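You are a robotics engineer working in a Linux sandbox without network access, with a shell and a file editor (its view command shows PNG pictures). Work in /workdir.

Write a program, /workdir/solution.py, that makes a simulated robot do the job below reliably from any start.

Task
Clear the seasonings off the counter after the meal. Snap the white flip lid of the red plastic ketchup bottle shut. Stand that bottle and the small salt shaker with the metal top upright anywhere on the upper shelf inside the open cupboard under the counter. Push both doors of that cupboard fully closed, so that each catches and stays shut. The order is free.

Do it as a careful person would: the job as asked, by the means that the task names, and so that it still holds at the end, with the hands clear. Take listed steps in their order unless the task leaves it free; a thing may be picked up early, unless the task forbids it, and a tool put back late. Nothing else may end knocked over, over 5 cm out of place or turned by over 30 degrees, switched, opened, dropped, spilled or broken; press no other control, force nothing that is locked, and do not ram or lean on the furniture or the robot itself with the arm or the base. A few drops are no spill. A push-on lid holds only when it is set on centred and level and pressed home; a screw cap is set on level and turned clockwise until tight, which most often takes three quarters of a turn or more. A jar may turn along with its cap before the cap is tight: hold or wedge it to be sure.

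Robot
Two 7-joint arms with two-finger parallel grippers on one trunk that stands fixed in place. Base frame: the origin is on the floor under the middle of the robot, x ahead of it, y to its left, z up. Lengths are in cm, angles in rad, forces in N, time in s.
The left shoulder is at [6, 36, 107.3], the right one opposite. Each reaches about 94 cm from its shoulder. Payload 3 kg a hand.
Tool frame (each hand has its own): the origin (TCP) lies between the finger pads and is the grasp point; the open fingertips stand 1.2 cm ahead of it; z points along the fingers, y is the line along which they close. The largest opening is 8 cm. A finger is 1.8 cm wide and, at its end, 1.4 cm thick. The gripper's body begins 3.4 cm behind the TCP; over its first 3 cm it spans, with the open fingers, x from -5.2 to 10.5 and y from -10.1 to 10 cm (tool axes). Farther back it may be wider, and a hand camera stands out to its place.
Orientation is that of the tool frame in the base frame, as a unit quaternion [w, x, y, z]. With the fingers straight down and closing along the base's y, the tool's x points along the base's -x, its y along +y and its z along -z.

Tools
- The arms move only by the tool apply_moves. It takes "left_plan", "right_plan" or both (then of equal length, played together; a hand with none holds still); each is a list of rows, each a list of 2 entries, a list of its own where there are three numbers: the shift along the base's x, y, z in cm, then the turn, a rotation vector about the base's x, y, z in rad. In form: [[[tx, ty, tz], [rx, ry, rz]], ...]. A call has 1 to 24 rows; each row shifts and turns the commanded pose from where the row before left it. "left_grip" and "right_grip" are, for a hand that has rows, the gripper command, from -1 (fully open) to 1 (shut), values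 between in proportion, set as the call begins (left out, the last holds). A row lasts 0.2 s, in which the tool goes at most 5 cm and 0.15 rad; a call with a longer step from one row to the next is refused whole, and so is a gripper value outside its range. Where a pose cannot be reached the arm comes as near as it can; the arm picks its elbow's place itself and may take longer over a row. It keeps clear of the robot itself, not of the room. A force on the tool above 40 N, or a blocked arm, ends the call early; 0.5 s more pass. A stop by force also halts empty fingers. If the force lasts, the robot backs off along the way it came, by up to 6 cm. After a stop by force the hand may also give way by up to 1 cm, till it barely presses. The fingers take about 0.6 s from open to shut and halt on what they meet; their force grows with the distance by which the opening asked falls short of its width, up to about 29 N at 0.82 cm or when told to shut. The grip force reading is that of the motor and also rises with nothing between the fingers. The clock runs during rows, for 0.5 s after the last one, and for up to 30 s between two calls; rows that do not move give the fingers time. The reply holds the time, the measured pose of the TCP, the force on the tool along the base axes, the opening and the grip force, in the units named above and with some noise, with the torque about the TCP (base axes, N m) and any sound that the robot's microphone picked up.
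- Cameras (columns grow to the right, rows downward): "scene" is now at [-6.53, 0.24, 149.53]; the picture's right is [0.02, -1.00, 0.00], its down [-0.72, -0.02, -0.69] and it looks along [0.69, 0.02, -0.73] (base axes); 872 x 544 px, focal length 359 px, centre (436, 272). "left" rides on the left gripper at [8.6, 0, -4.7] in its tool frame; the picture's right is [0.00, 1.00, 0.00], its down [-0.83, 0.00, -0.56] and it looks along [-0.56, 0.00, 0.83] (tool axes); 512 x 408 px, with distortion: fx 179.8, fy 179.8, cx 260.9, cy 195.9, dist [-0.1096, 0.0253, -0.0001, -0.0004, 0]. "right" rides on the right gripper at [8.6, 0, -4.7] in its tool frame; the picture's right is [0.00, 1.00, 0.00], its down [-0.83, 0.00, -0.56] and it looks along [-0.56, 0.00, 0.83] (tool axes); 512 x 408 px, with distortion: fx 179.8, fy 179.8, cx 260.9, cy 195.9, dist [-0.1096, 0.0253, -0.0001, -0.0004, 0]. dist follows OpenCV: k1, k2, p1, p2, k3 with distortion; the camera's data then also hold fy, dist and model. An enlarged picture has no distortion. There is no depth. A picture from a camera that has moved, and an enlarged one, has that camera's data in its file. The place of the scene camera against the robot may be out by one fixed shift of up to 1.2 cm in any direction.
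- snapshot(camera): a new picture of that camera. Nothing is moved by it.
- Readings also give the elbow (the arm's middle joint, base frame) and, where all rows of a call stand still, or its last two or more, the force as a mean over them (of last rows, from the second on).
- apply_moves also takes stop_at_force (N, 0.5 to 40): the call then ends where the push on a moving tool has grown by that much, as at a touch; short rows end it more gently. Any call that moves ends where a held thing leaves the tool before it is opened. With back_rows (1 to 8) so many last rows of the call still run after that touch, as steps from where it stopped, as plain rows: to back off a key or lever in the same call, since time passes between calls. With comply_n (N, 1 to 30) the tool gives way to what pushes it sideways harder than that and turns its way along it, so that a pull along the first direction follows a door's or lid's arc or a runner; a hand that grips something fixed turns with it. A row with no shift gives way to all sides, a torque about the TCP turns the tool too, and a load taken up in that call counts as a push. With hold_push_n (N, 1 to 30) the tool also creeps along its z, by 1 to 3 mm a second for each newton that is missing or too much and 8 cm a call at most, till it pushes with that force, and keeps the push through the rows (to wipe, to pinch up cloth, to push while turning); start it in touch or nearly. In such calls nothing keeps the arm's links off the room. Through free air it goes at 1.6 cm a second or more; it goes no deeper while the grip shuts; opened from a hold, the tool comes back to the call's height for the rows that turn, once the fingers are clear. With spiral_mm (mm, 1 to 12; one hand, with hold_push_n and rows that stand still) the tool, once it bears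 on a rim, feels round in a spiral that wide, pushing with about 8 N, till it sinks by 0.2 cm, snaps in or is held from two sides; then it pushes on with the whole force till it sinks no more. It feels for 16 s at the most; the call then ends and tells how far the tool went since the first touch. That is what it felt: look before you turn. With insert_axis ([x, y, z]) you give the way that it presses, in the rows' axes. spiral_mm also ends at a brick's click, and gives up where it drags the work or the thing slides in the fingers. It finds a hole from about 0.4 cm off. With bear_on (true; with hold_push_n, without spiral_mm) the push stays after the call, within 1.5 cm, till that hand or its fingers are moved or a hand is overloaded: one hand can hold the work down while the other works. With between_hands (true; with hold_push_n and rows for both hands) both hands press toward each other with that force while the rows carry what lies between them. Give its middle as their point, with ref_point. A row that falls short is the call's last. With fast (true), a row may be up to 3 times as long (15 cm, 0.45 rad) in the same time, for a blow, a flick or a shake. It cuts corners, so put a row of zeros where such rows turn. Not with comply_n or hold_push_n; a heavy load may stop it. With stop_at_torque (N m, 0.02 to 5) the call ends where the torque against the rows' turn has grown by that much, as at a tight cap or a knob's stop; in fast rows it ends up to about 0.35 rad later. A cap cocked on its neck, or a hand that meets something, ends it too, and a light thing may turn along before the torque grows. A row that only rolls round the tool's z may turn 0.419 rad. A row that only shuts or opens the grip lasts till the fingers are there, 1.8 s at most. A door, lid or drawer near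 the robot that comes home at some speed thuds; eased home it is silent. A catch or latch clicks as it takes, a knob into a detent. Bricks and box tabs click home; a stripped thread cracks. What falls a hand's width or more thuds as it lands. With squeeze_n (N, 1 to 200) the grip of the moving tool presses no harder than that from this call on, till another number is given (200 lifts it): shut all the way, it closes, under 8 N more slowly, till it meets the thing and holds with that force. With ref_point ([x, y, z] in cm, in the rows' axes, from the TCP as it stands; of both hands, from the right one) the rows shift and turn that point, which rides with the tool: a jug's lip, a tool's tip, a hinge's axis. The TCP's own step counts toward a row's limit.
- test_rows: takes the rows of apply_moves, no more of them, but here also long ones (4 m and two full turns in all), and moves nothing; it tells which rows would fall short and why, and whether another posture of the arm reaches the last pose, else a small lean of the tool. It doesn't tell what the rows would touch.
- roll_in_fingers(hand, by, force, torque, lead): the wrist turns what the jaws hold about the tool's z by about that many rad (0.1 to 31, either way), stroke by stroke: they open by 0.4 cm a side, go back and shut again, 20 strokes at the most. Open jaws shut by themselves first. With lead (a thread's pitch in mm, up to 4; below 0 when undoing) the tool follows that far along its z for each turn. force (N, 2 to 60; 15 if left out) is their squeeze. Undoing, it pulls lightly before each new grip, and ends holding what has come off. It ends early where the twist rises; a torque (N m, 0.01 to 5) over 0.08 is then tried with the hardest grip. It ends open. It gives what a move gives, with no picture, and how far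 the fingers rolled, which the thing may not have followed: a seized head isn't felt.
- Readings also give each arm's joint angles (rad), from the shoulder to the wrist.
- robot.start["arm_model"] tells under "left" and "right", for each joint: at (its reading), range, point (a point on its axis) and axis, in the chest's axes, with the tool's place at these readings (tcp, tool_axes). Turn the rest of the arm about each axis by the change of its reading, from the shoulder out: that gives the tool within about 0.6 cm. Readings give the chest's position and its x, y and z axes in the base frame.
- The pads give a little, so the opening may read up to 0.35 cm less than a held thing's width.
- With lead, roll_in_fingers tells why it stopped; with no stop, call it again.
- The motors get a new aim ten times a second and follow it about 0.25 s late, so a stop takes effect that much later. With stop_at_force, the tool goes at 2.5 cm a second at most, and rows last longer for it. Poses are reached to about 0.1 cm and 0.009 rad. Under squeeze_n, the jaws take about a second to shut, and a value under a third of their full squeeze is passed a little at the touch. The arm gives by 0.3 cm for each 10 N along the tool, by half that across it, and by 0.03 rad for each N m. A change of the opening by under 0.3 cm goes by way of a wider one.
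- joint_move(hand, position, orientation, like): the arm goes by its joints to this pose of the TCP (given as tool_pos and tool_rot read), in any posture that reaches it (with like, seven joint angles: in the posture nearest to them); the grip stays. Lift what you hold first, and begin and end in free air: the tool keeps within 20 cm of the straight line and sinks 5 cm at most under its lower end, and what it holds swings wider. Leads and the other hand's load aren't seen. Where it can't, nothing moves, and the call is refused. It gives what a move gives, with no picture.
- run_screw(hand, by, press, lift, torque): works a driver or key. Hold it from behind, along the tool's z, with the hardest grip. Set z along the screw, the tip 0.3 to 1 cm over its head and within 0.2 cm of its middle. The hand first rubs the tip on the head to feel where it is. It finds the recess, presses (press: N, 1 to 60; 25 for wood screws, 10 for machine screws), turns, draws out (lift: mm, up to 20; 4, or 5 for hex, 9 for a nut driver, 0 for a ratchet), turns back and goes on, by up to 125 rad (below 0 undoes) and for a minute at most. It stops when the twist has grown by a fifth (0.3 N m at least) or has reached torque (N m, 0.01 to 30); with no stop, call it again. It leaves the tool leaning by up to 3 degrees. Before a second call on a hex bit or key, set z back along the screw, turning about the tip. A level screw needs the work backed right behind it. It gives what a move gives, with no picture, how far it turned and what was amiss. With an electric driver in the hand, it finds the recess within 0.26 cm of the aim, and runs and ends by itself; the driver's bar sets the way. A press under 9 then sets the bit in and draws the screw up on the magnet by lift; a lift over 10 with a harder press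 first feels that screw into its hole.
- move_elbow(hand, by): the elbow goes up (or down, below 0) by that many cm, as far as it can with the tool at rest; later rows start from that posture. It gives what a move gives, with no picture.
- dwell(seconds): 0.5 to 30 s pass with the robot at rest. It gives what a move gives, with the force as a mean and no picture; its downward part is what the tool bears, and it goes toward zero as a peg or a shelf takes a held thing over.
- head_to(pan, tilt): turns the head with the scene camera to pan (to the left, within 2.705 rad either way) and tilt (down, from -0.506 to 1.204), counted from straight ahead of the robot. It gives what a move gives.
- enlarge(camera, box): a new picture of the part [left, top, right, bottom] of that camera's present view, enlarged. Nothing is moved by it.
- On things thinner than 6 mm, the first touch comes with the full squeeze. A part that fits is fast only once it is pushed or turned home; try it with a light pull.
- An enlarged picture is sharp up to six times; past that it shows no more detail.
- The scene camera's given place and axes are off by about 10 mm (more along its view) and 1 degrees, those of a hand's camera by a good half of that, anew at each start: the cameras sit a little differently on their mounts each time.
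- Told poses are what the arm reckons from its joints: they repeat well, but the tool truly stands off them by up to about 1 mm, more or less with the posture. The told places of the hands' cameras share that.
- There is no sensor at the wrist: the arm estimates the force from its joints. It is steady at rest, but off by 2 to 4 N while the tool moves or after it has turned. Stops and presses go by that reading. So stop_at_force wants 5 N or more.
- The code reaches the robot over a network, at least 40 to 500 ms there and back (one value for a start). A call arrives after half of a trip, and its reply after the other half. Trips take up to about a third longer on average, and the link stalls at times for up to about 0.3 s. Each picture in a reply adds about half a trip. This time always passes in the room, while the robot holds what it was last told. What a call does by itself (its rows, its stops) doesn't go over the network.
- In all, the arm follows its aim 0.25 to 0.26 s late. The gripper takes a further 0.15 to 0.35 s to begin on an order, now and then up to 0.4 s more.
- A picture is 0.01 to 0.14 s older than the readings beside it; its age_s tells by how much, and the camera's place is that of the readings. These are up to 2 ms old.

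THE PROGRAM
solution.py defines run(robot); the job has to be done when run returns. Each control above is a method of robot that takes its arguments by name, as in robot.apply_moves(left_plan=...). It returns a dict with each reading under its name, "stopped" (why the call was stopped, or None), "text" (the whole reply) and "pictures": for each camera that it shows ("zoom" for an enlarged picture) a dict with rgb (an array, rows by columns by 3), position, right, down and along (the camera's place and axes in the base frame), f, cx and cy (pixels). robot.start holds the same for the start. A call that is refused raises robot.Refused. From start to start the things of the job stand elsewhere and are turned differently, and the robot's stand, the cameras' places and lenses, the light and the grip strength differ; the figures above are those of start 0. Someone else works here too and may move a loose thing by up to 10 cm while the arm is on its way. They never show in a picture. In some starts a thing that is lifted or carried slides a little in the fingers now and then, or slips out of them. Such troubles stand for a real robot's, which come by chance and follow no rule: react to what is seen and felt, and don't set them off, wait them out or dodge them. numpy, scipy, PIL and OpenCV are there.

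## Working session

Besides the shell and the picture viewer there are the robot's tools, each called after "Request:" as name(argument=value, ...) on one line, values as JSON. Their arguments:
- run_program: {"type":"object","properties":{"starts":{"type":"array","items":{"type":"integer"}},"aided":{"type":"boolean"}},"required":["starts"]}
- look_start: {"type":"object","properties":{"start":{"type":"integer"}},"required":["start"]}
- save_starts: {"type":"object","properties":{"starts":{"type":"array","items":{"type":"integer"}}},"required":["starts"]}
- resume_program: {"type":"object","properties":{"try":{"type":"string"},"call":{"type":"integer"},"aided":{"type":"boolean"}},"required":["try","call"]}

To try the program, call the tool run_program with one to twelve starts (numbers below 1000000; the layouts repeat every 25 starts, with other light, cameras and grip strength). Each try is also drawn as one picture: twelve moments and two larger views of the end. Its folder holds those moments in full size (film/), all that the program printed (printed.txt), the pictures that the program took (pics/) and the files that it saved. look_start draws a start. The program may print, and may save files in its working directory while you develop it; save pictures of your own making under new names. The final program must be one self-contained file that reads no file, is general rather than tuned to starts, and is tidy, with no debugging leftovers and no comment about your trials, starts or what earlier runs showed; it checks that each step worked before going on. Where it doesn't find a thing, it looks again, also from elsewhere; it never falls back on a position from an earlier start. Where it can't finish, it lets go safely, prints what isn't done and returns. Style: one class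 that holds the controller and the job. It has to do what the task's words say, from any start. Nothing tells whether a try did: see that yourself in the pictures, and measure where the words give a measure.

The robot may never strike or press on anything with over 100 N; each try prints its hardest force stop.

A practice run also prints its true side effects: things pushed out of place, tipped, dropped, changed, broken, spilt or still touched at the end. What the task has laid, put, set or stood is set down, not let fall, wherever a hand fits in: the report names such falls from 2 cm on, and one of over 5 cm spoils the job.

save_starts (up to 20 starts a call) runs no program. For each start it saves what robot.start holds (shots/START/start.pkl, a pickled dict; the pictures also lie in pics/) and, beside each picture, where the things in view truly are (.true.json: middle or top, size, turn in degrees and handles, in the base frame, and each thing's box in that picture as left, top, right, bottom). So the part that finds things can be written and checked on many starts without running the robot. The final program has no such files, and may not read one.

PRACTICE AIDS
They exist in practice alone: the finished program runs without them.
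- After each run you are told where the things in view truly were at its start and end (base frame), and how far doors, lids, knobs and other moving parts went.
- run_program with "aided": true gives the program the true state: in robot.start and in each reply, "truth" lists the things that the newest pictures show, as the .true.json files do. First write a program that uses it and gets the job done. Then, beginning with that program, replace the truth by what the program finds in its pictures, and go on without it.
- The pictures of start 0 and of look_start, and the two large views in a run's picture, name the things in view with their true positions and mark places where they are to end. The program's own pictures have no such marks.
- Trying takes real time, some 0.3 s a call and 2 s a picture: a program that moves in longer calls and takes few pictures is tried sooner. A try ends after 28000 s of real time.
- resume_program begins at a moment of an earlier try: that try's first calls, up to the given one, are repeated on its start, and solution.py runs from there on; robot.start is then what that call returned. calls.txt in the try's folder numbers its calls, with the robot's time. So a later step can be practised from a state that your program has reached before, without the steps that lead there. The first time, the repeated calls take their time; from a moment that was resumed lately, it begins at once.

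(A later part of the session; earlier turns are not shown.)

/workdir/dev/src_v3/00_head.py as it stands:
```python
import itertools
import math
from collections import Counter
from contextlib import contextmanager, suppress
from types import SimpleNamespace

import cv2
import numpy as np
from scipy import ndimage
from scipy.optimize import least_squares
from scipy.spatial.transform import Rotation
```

```bash
cd /workdir; cat src/00_head.py src/10_arm.py src/20_kitchen.py
```

```text
"""Clears the seasonings off the counter: snaps the ketchup bottle's lid shut, stands the bottle and the salt shaker
on the cupboard's upper shelf and pushes both doors into their catches.

The cupboard, the things and whatever else is in the way are found in the cameras' pictures, and each move is planned
against them. The functions hold the geometry and the picture measures; the class Job holds the controller and the job.
Lengths are in cm, angles in rad.
"""
import itertools
import math
from collections import Counter
from contextlib import contextmanager, suppress
from functools import partial
from types import SimpleNamespace

import cv2
import numpy as np
from scipy import ndimage
from scipy.optimize import least_squares
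from scipy.spatial.transform import Rotation

# ------------------------------------------------------------------ the robot
HANDS = ("left", "right")
OTHER = {"left": "right", "right": "left"}
SHOULDER = {"left": np.array([6.0, 36.0, 107.3]), "right": np.array([6.0, -36.0, 107.3])}
MIRROR = {"left": np.array([-1.0, 1, -1, 1, -1, 1, -1]), "right": np.ones(7)}
LOW = np.array([-2.862, -1.727, -2.862, 0.105, -2.862, -0.575, -3.647])
HIGH = np.array([2.862, 1.727, 2.862, 3.036, 2.862, 3.124, 2.076])
LINKS = np.array([[0, 0, 0], [0, 0, 0], [0, 0, 31.6], [8.25, 0, 0], [-8.25, 0, 38.4], [0, 0, 0],
                  [-8.8, 0, 10.7], [0, 0, 10.0]])
STRAIGHT = math.atan2(8.25, 31.6) + math.atan2(8.25, 38.4)      # elbow angle of the stretched arm
LIMIT_GAP, ELBOW_GAP = 0.08, 0.16                               # kept from the stops and from STRAIGHT
CAMERA_AT = np.array([8.6, 0.0, -4.7])
CAMERA_AXES = np.array([[0, 1, 0], [-0.828, 0, -0.5607], [-0.5607, 0, 0.828]]).T
PADS = np.array([[-5.08, 4.84, 10.16], [5.08, 4.84, 10.16]])           # the open fingers' pads in the camera's axes
UP = np.array([0.0, 0.0, 1.0])
CORNERS = np.array(list(itertools.product((-1, 1), repeat=3))) / 1.3
SWING = np.array([75, 75, 45, 55, 25, 28, 11.0])                # cm that the hand may go per rad of each joint
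FAR = 8.0                                                       # distances beyond this are all the same
ROOMY, TIGHT = 4.0, 1.0                                         # clearance that is ample, and the least allowed

# Balls that cover the right arm (the left is its mirror image): link, x, y, z, radius.
ARM_BALLS = np.array([
    (0, 0, -3, 0, 6.6), (0, 0, -7.5, 0, 5.8), (0, 0, -1, -9, 6.2), (0, 0, 0, -16, 6.5), (0, 0, 0, -26, 9),
    (1, 0, 3, 0, 6.6), (1, 0, 7.5, 0, 5.8), (1, 0, 3, 7, 6.2), (1, 0, 0.5, 13, 6), (1, 0, 0, 19, 6),
    (2, 1, 0.5, -8, 6), (2, 4.5, 2.5, -3.5, 6), (2, 8.25, 3, 0, 5.9), (2, 8.25, 6, 0, 5.4),
    (3, 0, -3, 0, 5.9), (3, 0, -6, 0, 5.4), (3, -4.5, -2.5, 4.5, 6), (3, -8.25, 0, 10, 6),
    (4, 0, 0, -23.5, 5.9), (4, 0, 2, -19, 5.2), (4, 0, 5.5, -15, 4.2), (4, 0, 7.7, -10.5, 3.8),
    (4, 0, 8.3, -5.5, 4.2), (4, 0, 8, 0, 5.1), (4, 0, 3.5, 0, 5.1),
    (5, 0, -0.5, 0, 5.1), (5, -4.4, 0, -1, 5), (5, -8.8, 0, -3.8, 4.9), (5, -8.8, 0, 1.5, 4.8),
    (6, 0, 0, -3.9, 5)])
TRUNK_END, FOREARM, WRIST = 10, 18, 23                          # where these parts begin in ARM_BALLS
# Balls that cover the gripper's body and camera, in the tool frame: x, y, z, radius.
HAND_BALLS = np.array([(0, y, z, 2.2) for y in (-8.1, -4.9, -1.6, 1.6, 4.9, 8.1) for z in (-5.4, -8.6)]
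                      + [(-4, 0, -5.4, 1.9), (-4, 0, -7.3, 1.9), (9.1, 0, -6.5, 2), (5.5, 0, -7.9, 1.3),
                         (0, 7.2, -12.3, 2.5), (0, -7.2, -12.3, 2.5)])


def finger_balls(gap):
    return np.array([(0, side * (gap / 2 + y), z, r) for side in (-1, 1)
                     for y, z, r in ((0.7, 0.25, 1.0), (1.4, -2.0, 1.25))])


def finger_outline(gap):
    """Balls that cover all that the hand's camera sees of the fingers."""
    return np.array([(0, side * (gap / 2 + y), z, r) for side in (-1, 1)
                     for y, z, r in ((0.6, 0.4, 1.45), (0.9, -0.7, 1.5), (1.5, -1.8, 1.55), (1.3, -2.9, 1.7))])


def turn(angle, i, j):
    """Rotation matrices that turn axis i toward axis j."""
    angle = np.asarray(angle, float)
    m = np.zeros(angle.shape + (3, 3))
    m[..., 3 - i - j, 3 - i - j] = 1
    m[..., i, i] = m[..., j, j] = np.cos(angle)
    m[..., j, i] = np.sin(angle)
    m[..., i, j] = -m[..., j, i]
    return m


def rot_y(angle):
    return turn(angle, 2, 0)


def rot_z(angle):
    return turn(angle, 0, 1)


def unit(v):
    return v / np.linalg.norm(v, axis=-1, keepdims=True)


def wrap(angle):
    return (angle + np.pi) % (2 * np.pi) - np.pi


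def heading(angle):
    return np.stack([np.cos(angle), np.sin(angle), np.zeros_like(angle)], -1)


def bearing(v):
    return np.arctan2(v[..., 1], v[..., 0])


def grid(*axes):
    """All combinations of the given values, one flat array for each."""
    return [a.ravel() for a in np.meshgrid(*axes, indexing="ij")]


def tool_axes(azimuth, pitch, roll):
    """Fingers toward azimuth and down by pitch; roll 0 has the camera below, pi above."""
    return rot_z(azimuth) @ rot_y(np.pi / 2 + pitch) @ rot_z(roll)


def link_frames(hand, q):
    """Origins and axes of the seven links and the tool, for rows of joint angles."""
    q = np.atleast_2d(q) * MIRROR[hand]
    origin, axes = np.tile(SHOULDER[hand], (len(q), 1)), np.tile(np.eye(3), (len(q), 1, 1))
    origins, frames = [], []
    for j, link in enumerate(LINKS):
        origin = origin + axes @ link
        if j < 7:
            axes = axes @ (rot_y(q[:, j]) if j % 2 else rot_z(q[:, j]))
        origins.append(origin)
        frames.append(axes)
    return np.stack(origins, 1), np.stack(frames, 1)


def tool_poses(hand, q):
    origins, frames = link_frames(hand, q)
    return origins[:, 7], frames[:, 7]


def within_limits(q):
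    inside = np.all((q >= LOW + LIMIT_GAP) & (q <= HIGH - LIMIT_GAP), -1)
    return inside & (q[..., 3] >= STRAIGHT + ELBOW_GAP)


def postures(hand, pos, axes, samples=32):
    """Joint angles that reach the tool poses, and the index of the pose that each one reaches."""
    pose = np.repeat(np.arange(len(pos)), samples)
    q7 = np.tile(np.linspace(LOW[6] + 0.15, HIGH[6] - 0.15, samples), len(pos)) * MIRROR[hand][6]
    link6 = axes[pose] @ rot_z(-q7)
    back = SHOULDER[hand] - (pos[pose] - 20.7 * link6[:, :, 2] + 8.8 * link6[:, :, 0])
    upper, lower = np.linalg.norm(LINKS[2] + LINKS[3]), np.linalg.norm(LINKS[4])
    bend = ((back ** 2).sum(1) - upper ** 2 - lower ** 2) / (2 * upper * lower)
    near = np.abs(bend) < 1
    pose, q7, link6, back = pose[near], q7[near], link6[near], back[near]
    q4 = np.arccos(bend[near]) + STRAIGHT
    in4 = -LINKS[4] - rot_y(-q4) @ (LINKS[2] + LINKS[3])
    in6 = np.einsum("nji,nj->ni", link6, back)
    sine = -in6[:, 1] / in4[:, 0]
    first = np.arcsin(np.clip(sine, -1, 1))
    middle, found, reached = (LOW + HIGH) / 2, [], []
    for q5 in (first, np.pi - first):
        q6 = np.arctan2(in4[:, 0] * np.cos(q5), in4[:, 2]) - np.arctan2(in6[:, 0], in6[:, 2])
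        link3 = link6 @ rot_y(-q6) @ rot_z(-q5) @ rot_y(-q4)
        for s in (1, -1):
            q1 = np.arctan2(s * link3[:, 1, 2], s * link3[:, 0, 2])
            q2 = s * np.arccos(np.clip(link3[:, 2, 2], -1, 1))
            q3 = np.arctan2(s * link3[:, 2, 1], -s * link3[:, 2, 0])
            q = wrap(np.stack([q1, q2, q3, q4, q5, q6, q7], 1) * MIRROR[hand] - middle) + middle
            good = (np.abs(sine) < 1) & within_limits(q) & (np.abs(q[:, 2]) < 2.2)
            found.append(q[good])
            reached.append(pose[good])
    return np.vstack(found), np.concatenate(reached)


def jacobian(hand, origins, frames):
    axis = np.stack([frames[:, j, :, 1 if j % 2 else 2] for j in range(7)], 1) * MIRROR[hand][:, None]
    return np.concatenate([np.cross(axis, origins[:, 7:] - origins[:, :7]), axis], 2).transpose(0, 2, 1)


def converge(hand, q, pos, axes):
    """The joint angles nearest to the rows of q that reach the poses, and which of them do."""
    weight = np.array([1, 1, 1, 30, 30, 30.0])
    for _ in range(6):
        origins, frames = link_frames(hand, q)
        twist = Rotation.from_matrix(axes @ frames[:, 7].transpose(0, 2, 1)).as_rotvec()
        error = np.hstack([pos - origins[:, 7], twist]) * weight
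        if np.abs(error).max() < 0.01:
            break
        jac = jacobian(hand, origins, frames) * weight[:, None]
        step = jac.transpose(0, 2, 1) @ np.linalg.solve(jac @ jac.transpose(0, 2, 1) + 0.05 * np.eye(6),
                                                        error[..., None])
        q = q + np.clip(step[..., 0], -0.25, 0.25)
    return q, (np.abs(error).max(1) < 0.1) & within_limits(q)


def upright(hand, q, up):
    """The posture near q in which the tool-frame direction up points upward."""
    for _ in range(8):
        origins, frames = link_frames(hand, q)
        now = frames[0, 7] @ up
        if now[2] > 0.9999:
            break
        jac = np.cross(jacobian(hand, origins, frames)[0, 3:].T, now).T
        q = q + np.clip(jac.T @ np.linalg.solve(jac @ jac.T + 1e-3 * np.eye(3), UP - now), -0.4, 0.4)
    return q


def arm_balls(hand, q, tool_balls):
    """Centres (postures by balls by 3) and radii of the balls of the arm and of those on its tool."""
    origins, frames = link_frames(hand, q)
    link = ARM_BALLS[:, 0].astype(int)
    local = ARM_BALLS[:, 1:4] * [1, MIRROR[hand][0], 1]
    arm = origins[:, link] + np.einsum("nbij,bj->nbi", frames[:, link], local)
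    tool = origins[:, 7:] + tool_balls[:, :3] @ frames[:, 7].transpose(0, 2, 1)
    return np.concatenate([arm, tool], 1).astype(np.float32), np.r_[ARM_BALLS[:, 4], tool_balls[:, 3]]


def block(frame, xs, ys, zs, pad=0.0):
    """An obstacle (centre, half sizes, yaw, padding) from its spans in a frame (x, y, yaw)."""
    centre = rot_z(frame[2]) @ [np.mean(xs), np.mean(ys), np.mean(zs)] + [frame[0], frame[1], 0]
    return [*centre, np.ptp(xs) / 2, np.ptp(ys) / 2, np.ptp(zs) / 2, frame[2], pad]


OWN_BLOCKS = [block((0, 0, 0), *spans) for spans in (
    ((-20, 16.9), (-49, 49), (70, 74)), ((-8, 8), (-8, 8), (0, 70)),
    ((-18, -12), (-3, 3), (74, 145)), ((-22, -3), (-9, 9), (142, 162)))]
ARM_BASE = {hand: block((*SHOULDER[hand][:2], 0), (-2, 0), (0, 0), (74, 112), 13.5) for hand in HANDS}


def distance_to(blocks, centres, radii):
    """The least distance, FAR at most, between the blocks and each row of balls.

    A block may also be a function that gives the distances of points."""
    least, radii = np.full(len(centres), FAR, np.float32), np.asarray(radii, np.float32)
    for distances in filter(callable, blocks):
        least = np.minimum(least, (distances(centres) - radii).min(1))
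    blocks = np.array([b for b in blocks if not callable(b)], np.float32).reshape(-1, 8)

    def gaps(b, points):
        x, y = points[..., 0] - b[..., 0], points[..., 1] - b[..., 1]
        cos, sin = np.cos(b[..., 6]), np.sin(b[..., 6])
        u, v = np.abs(cos * x + sin * y) - b[..., 3], np.abs(cos * y - sin * x) - b[..., 4]
        w = np.abs(points[..., 2] - b[..., 2]) - b[..., 5]
        outside = np.sqrt(np.maximum(u, 0) ** 2 + np.maximum(v, 0) ** 2 + np.maximum(w, 0) ** 2)
        return outside + np.minimum(np.maximum(np.maximum(u, v), w), 0) - b[..., 7]

    for start in range(0, len(centres), 256):
        part = centres[start:start + 256]
        middle = (part.max(0) + part.min(0)) / 2
        spread = np.linalg.norm(part - middle, axis=2).max(0) + radii
        near, ball = np.nonzero(gaps(blocks[:, None], middle) - spread < FAR)
        if len(near):
            some = least[start:start + 256]
            np.minimum(some, (gaps(blocks[near], part[:, ball]) - radii[ball]).min(1), out=some)
    return least


def self_distance(centres, radii):
    """The least distance of the wrist and tool from the same arm's lower links and forearm."""
    def between(a, b):
        apart = np.linalg.norm(centres[:, a, None] - centres[:, None, b], axis=3)
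        return (apart - radii[a, None] - radii[None, b]).min((1, 2))

    tool = slice(len(ARM_BALLS), None)
    return np.minimum(between(slice(WRIST, None), slice(0, TRUNK_END)), between(tool, slice(FOREARM, WRIST)) + 2)


def clearance(hand, q, blocks, tool_balls):
    """How far the arm stays from the blocks, from itself and from the other arm's base in each posture."""
    q, blocks = np.atleast_2d(q), [*blocks, ARM_BASE[OTHER[hand]]]
    result = np.zeros(len(q))
    for start in range(0, len(q), 1024):
        centres, radii = arm_balls(hand, q[start:start + 1024], tool_balls)
        result[start:start + 1024] = np.minimum(distance_to(blocks, centres[:, 5:], radii[5:]),
                                                self_distance(centres, radii))
    return result


def tool_clearance(pos, axes, blocks, tool_balls):
    """How far the balls on the tool stay from the blocks in each pose."""
    centres = pos[:, None] + tool_balls[:, :3] @ axes.transpose(0, 2, 1)
    return distance_to(blocks, centres.astype(np.float32), tool_balls[:, 3])


def find_route(hand, start, goal, blocks, tool_balls, rng, up=None, margin=3.5, effort=700):
    """Postures from start to goal between which the joints may run straight (RRT-Connect), or None.

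    With up, that tool-frame direction is kept pointing upward."""
    ends = np.array([start, goal])
    at_ends = clearance(hand, ends, blocks, tool_balls) - 0.2

    def passable(a, b):
        q = np.linspace(a, b, int(np.abs(b - a) @ SWING / 2.5) + 2)
        away = np.linalg.norm(q[:, None] - ends, axis=2)
        needed = np.minimum(margin, (at_ends + 6 * np.maximum(away - 0.15, 0)).min(1))
        if up is not None:
            lean = np.arccos(np.clip(tool_poses(hand, q)[1][:, 2] @ up, -1, 1))
            if lean.max() > 0.12 + lean[[0, -1]].max():
                return False
        return bool(np.all(clearance(hand, q, blocks, tool_balls) >= needed))

    def grow(tree, target):
        nodes, parents = tree
        i = int(np.argmin(((np.array(nodes) - target) ** 2).sum(1)))
        for _ in range(12):
            left = np.linalg.norm(target - nodes[i])
            q = target if left < 0.4 else nodes[i] + (target - nodes[i]) * 0.4 / left
            if up is not None and left >= 0.4:
                q = upright(hand, q, up)
            if np.linalg.norm(target - q) > left - 0.05 and q is not target:
                break
            if not (q is target or within_limits(q)) or not passable(nodes[i], q):
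                break
            nodes.append(q)
            parents.append(i)
            i = len(nodes) - 1
            if q is target:
                return i, True
        return i, False

    def trace(tree, i):
        return [] if i < 0 else trace(tree, tree[1][i]) + [tree[0][i]]

    if passable(start, goal):
        return [start, goal]
    trees = ([start], [-1]), ([goal], [-1])
    for n in range(effort):
        mine, other = trees[n % 2], trees[1 - n % 2]
        centre = mine[0][rng.integers(len(mine[0]))] if n % 4 < 2 else start + rng.random() * (goal - start)
        target = np.clip(centre + rng.normal(0, 0.25 + 0.6 * rng.random(), 7), LOW + 0.15, HIGH - 0.15)
        i, _ = grow(mine, target if up is None else np.clip(upright(hand, target, up), LOW + 0.15, HIGH - 0.15))
        j, met = grow(other, mine[0][i])
        if met:
            route = trace(mine, i) + trace(other, j)[-2::-1]
            route = route[::-1] if n % 2 else route
            break
    else:
        return None
    for _ in range(40):                                         # cut corners
        i, j = np.sort(rng.integers(len(route) - 1, size=2))
        a, b = (route[k] + rng.random() * (route[k + 1] - route[k]) for k in (i, j))
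        if i < j and passable(a, b):
            route = route[:i + 1] + [a, b] + route[j + 1:]
    kept = [0]
    while kept[-1] < len(route) - 1:
        i = kept[-1]
        kept.append(next(j for j in range(len(route) - 1, i, -1) if j == i + 1 or passable(route[i], route[j])))
    return [route[i] for i in kept]


def strain(q):
    """How near the postures are to a joint's stop or to the stretched arm, from 0 (far) to 1."""
    spare = np.minimum(np.minimum(q - LOW, HIGH - q).min(-1) / 0.4, (q[..., 3] - STRAIGHT) / 0.5)
    return 1 - np.minimum(spare, 1)


def strokes(hand, plan, least, keep=400, start=None):
    """Ways to lead the tool through the poses of a plan's candidates, best first; with start, from that posture.

    The plan holds pos and axes (candidates by steps), the blocks and the tool's balls for each step (scenes),
    the step that is hardest to reach (key) and a bonus for each candidate."""
    pos, scenes, key = plan.pos, plan.scenes, plan.key
    axes = np.broadcast_to(plan.axes, pos.shape + (3,))
    index = np.flatnonzero((np.linalg.norm(pos - SHOULDER[hand], axis=2).max(1) < 94.5) & (plan.bonus > -FAR))
    room = np.full(len(pos), ROOMY)
    for step, scene in enumerate(scenes):
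        room[index] = np.minimum(room[index], tool_clearance(pos[index, step], axes[index, step], *scene))
        index = index[room[index] > least]
    if start is None:
        q, reached = postures(hand, pos[index, key], axes[index, key], 20)
        index = index[reached]
    else:
        q = np.tile(start, (len(index), 1))
    room = np.minimum(room[index], clearance(hand, q, *scenes[key]))
    order = np.argsort(-(room - strain(q) + plan.bonus[index]))
    order = order[room[order] > least]
    seen, rank = {}, np.zeros(len(order))
    for n, i in enumerate(index[order]):
        rank[n] = seen[i] = seen.get(i, -1) + 1
    order = order[np.argsort(np.arange(len(order)) * (1 + rank), kind="stable")[:keep]]
    index, room, way = index[order], room[order], np.repeat(q[order, None], len(scenes), 1)
    for step in [*range(key + 1, len(scenes)), *range(key - 1, -1, -1)]:
        if len(index):
            before = way[:, step + (1 if step < key else -1)]
            q, good = converge(hand, before, pos[index, step], axes[index, step])
            way[:, step], room = q, np.minimum(room, clearance(hand, q, *scenes[step]))
            good &= (np.abs(q - before).max(1) < 0.7) & (room > least)
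            index, room, way = index[good], room[good], way[good]
    merit = room - strain(way).max(1) + plan.bonus[index]
    order = np.argsort(-merit)
    index = index[order]
    return SimpleNamespace(index=index, pos=pos[index], axes=axes[index], q=way[order], room=room[order],
                           merit=merit[order])


def search(hand, make_plan, low, high, rng, count=2500):
    """The best strokes among the plans made from random choices between low and high, refined round the best."""
    choices, kept = rng.uniform(low, high, (count, len(low))), []
    for least, spread in ((-2.0, 0.07), (-0.5, 0.03), (TIGHT, 0.0)):
        ways = strokes(hand, make_plan(*choices.T), least)
        ways.choice = choices[ways.index]
        kept.append(picked(ways, ways.room > TIGHT))
        if not len(ways.q) or np.sum(kept[-1].merit > ROOMY - 0.7) > 40:
            break
        choices = ways.choice[rng.integers(min(len(ways.q), 50), size=count // 4)]
        choices = np.clip(choices + spread * np.subtract(high, low) * rng.normal(size=choices.shape), low, high)
    return joined(kept)


def joined(parts):
    ways = SimpleNamespace(**{key: np.concatenate([getattr(part, key) for part in parts]) for key in vars(parts[0])})
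    return picked(ways, np.argsort(-ways.merit))


def picked(ways, which):
    return SimpleNamespace(**{key: values[which] for key, values in vars(ways).items()})


# ------------------------------------------------------------------ the kitchen and the things
# Kitchen frame: on the floor midway between the cupboard's hinges, x into the cupboard, y to the left.
COUNTER, COUNTER_EDGE, SHELF, SHELF_EDGE, INSIDE = 91.4, -3.8, 52.3, 3.5, 43.7
HINGE, DOOR_WIDTH, DOOR_THICK, DOOR_FOOT, DOOR_TOP = 45.55, 45.4, 1.9, 15.0, 87.3
# For each surface: its front edge, its half width, and the height and overhang allowed for what lies on it.
SURFACES = {COUNTER: (COUNTER_EDGE, 90, 4.0, 0.0), SHELF: (SHELF_EDGE, 41, 10.0, 2.5)}
# The room over each surface in which a thing not yet found may be, and the room that the doors may take up.
ROOM_OVER = {COUNTER: ((-6, 80), (-200, 100), (COUNTER, COUNTER + 26)), SHELF: ((0, 80), (-45, 45), (SHELF, COUNTER))}
DOOR_ROOM = ((-50, 80), (-52, 52), (0, 90))
DOORS = {"left door": 1, "right door": -1}
FURNITURE = (((COUNTER_EDGE, 80), (-200, 100), (88.1, COUNTER)), ((2, 12), (-45, 45), (85.5, 88.1)),
             ((SHELF_EDGE, 80), (-45, 45), (0, SHELF)), ((2, 80), (INSIDE, 100), (0, 88)),
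             ((2, 80), (-200, -INSIDE), (0, 88)), ((-4.5, 2), (-200, -50), (0, 88)),
             ((52, 80), (-200, 100), (COUNTER, 220)), ((35, 80), (-200, 100), (145, 220)),
             ((-200, 80), (110, 130), (0, 220)))

# For each thing: where the pads take it, what they measure there, and balls (height, radius) that cover it.
THINGS = {
    "bottle": SimpleNamespace(height=20.6, radius=4.1, thickness=4.9, grip_at=18.6, gaps=(3.0, 4.8),
                              pitches=(-0.2, 0.75), least_fit=0.12,
                              balls=((4.1, 4.3), (8, 4.3), (12, 4.3), (16, 2.8))),
    "shaker": SimpleNamespace(height=8.8, radius=2.1, thickness=3.9, grip_at=6.6, gaps=(2.8, 4.6),
                              pitches=(0.25, 1.2), least_fit=0.06,
                              balls=((2, 2.3), (5, 2.3)))}
CAP_RADIUS, LID_PIVOT, LID_THICK, LID_OPEN = 2.05, 19.7, 0.9, math.radians(100)
PITCH_STEP = 0.06
SHUT, HOLDING, OPEN = 0.0, 1.5, 8.0                             # shut fingers wider than HOLDING hold something
LIFT = 2.0                                                      # how high a thing is carried over a surface
OPEN_HAND = np.vstack([HAND_BALLS, finger_balls(OPEN)])
SHUT_HAND = np.vstack([HAND_BALLS, finger_balls(SHUT)])
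# Points round the shut fingers from their tips backward; the first four are the corners of the tips.
FINGER_POINTS = np.array([(0.9 * x, (1.4 + max(0.0, 0.4 - z) / 2) * y, z) for z in np.arange(1.2, -3, -0.3)
                          for x, y in ((1, 1), (1, -1), (-1, 1), (-1, -1), (1, 0), (-1, 0), (0, 1), (0, -1))])


def placed(frame, points):
    """Points given in a frame (x, y, yaw), in the base frame."""
    return np.asarray(points, float) @ rot_z(frame[2]).T + [frame[0], frame[1], 0]


def within(frame, points):
    """Points given in the base frame, in a frame (x, y, yaw)."""
    return (np.asarray(points, float) - [frame[0], frame[1], 0]) @ rot_z(frame[2])


def door_frame(kitchen, side, angle):
    """The frame on a door's hinge whose x is the way that the door is pushed shut."""
    return (*placed(kitchen, [0, side * HINGE, 0])[:2], kitchen[2] - side * angle)


def door_blocks(kitchen, side, angle):
    frame = door_frame(kitchen, side, angle)
    return [block(frame, (0, DOOR_THICK), (0, -side * DOOR_WIDTH), (DOOR_FOOT, DOOR_TOP)),
            block(frame, (-4.6, 0), (-side * 41.3, -side * 43.9), (68, 82.5))]


def thing_poses(name, rows, level, lying):
    """Feet and axes of a thing for rows of its middle's x and y and its yaw."""
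    kind, axes = THINGS[name], rot_z(rows[:, 2]) @ rot_y(np.pi / 2 * lying)
    middles = np.c_[rows[:, :2], np.full(len(rows), level + (kind.thickness if lying else kind.height) / 2)]
    return middles - axes[:, :, 2] * kind.height / 2, axes


def make_thing(name, row, level, lying=False, lid_open=False):
    """A thing on a level. The yaw in its row is the bearing of the lid's hinge, or of its top if it lies."""
    (foot,), (axes,) = thing_poses(name, np.array([row], float), level, lying)
    return SimpleNamespace(name=name, row=np.array(row), yaw=row[2], foot=foot, axes=axes, level=level, lying=lying,
                           lid_open=lid_open, vouched=False)


def thing_blocks(thing):
    """The obstacles that cover a thing."""
    kind, level = THINGS[thing.name], thing.level

    def post(radius, low, high):
        span = (-0.7 * radius, 0.7 * radius)
        return [block((*thing.row[:2], turned), span, span, (level + low, level + high - 0.2 * radius), 0.2 * radius)
                for turned in (0, np.pi / 4)]

    if thing.lying:
        return [block(thing.row, (-kind.height / 2, kind.height / 2), (-kind.radius, kind.radius),
                      (level, level + kind.thickness))]
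    if thing.name == "shaker":
        return post(2.1, 0, 6.5) + post(1.7, 6.5, 8.8)
    lid = block(thing.row, (2.2, 3.0), (-1.4, 1.4), (level + 20, level + 23.3), 0.6)
    body = block(thing.row, (-1, 1), (-2.6, 2.6), (level, level + 14), 1.5)
    return post(CAP_RADIUS, 15, 20.6) + [body] + [lid] * thing.lid_open


def loaded_hand(name, axes, slack=0.0):
    """The balls of a hand that holds the thing upright with these tool axes, or by some slack askew."""
    kind = THINGS[name]
    load = [(*(axes[2] * (height - kind.grip_at)), radius + slack * (1 - height / kind.grip_at))
            for height, radius in kind.balls]
    return np.vstack([HAND_BALLS, finger_balls(4.0), load])


def grip_style(pitch, flip):
    """A whole number for the way a hand holds a thing: its pitch in steps, and whether the camera is above."""
    return 2 * np.round(pitch / PITCH_STEP).astype(int) + (flip > 0.5)


def style_axes(azimuth, style):
    return tool_axes(azimuth, style // 2 * PITCH_STEP, style % 2 * np.pi)


def leading_point(axes, toward):
    """The place on the shut fingers' tips, from the TCP, that leads when they move in a direction."""
    corners = FINGER_POINTS[:4] @ axes.transpose(0, 2, 1)
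    ahead = corners @ toward
    weight = np.exp((ahead - ahead.max(1, keepdims=True)) / 0.3)
    point = (corners * weight[..., None]).sum(1) / weight.sum(1, keepdims=True)
    return point + np.outer(ahead.max(1) - point @ toward, toward)


def on_lid(bottle, angle, axes, off=0.0, reach=2.6):
    """TCP places at which the shut fingers stand off the back of the lid when it is open by angle."""
    back = heading(bottle.yaw)
    along, out = UP * math.sin(angle) - back * math.cos(angle), back * math.sin(angle) + UP * math.cos(angle)
    tcp = along * reach - leading_point(axes, -out)
    points = tcp[:, None] + FINGER_POINTS @ axes.transpose(0, 2, 1)
    beyond = np.hypot(points @ along - 2.0, points @ np.cross(along, out)) - CAP_RADIUS
    sunk = (-(points @ out) - 3 * np.maximum(beyond, 0)).max(1)
    return bottle.foot + back * 2.0 + UP * LID_PIVOT + tcp + np.outer(sunk + LID_THICK + off, out)


def on_door(kitchen, side, angle, radius, height, axes, inner, off=0.0):
    """TCP places at which the shut fingers stand off a door's outer or inner face."""
    frame = door_frame(kitchen, side, angle)
    sign = -1 if inner else 1
    toward = sign * heading(frame[2])
    spot = placed(frame, np.stack([np.full(len(radius), DOOR_THICK * inner), -side * radius, height], 1))
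    tcp = spot - leading_point(axes, toward)
    x, y, z = np.moveaxis(within(frame, tcp[:, None] + FINGER_POINTS @ axes.transpose(0, 2, 1)), 2, 0)
    beyond = np.maximum(np.maximum(-side * y - DOOR_WIDTH, z - DOOR_TOP), 0)
    return tcp - np.outer((sign * (x - DOOR_THICK * inner) - 3 * beyond).max(1) + off, toward)
```

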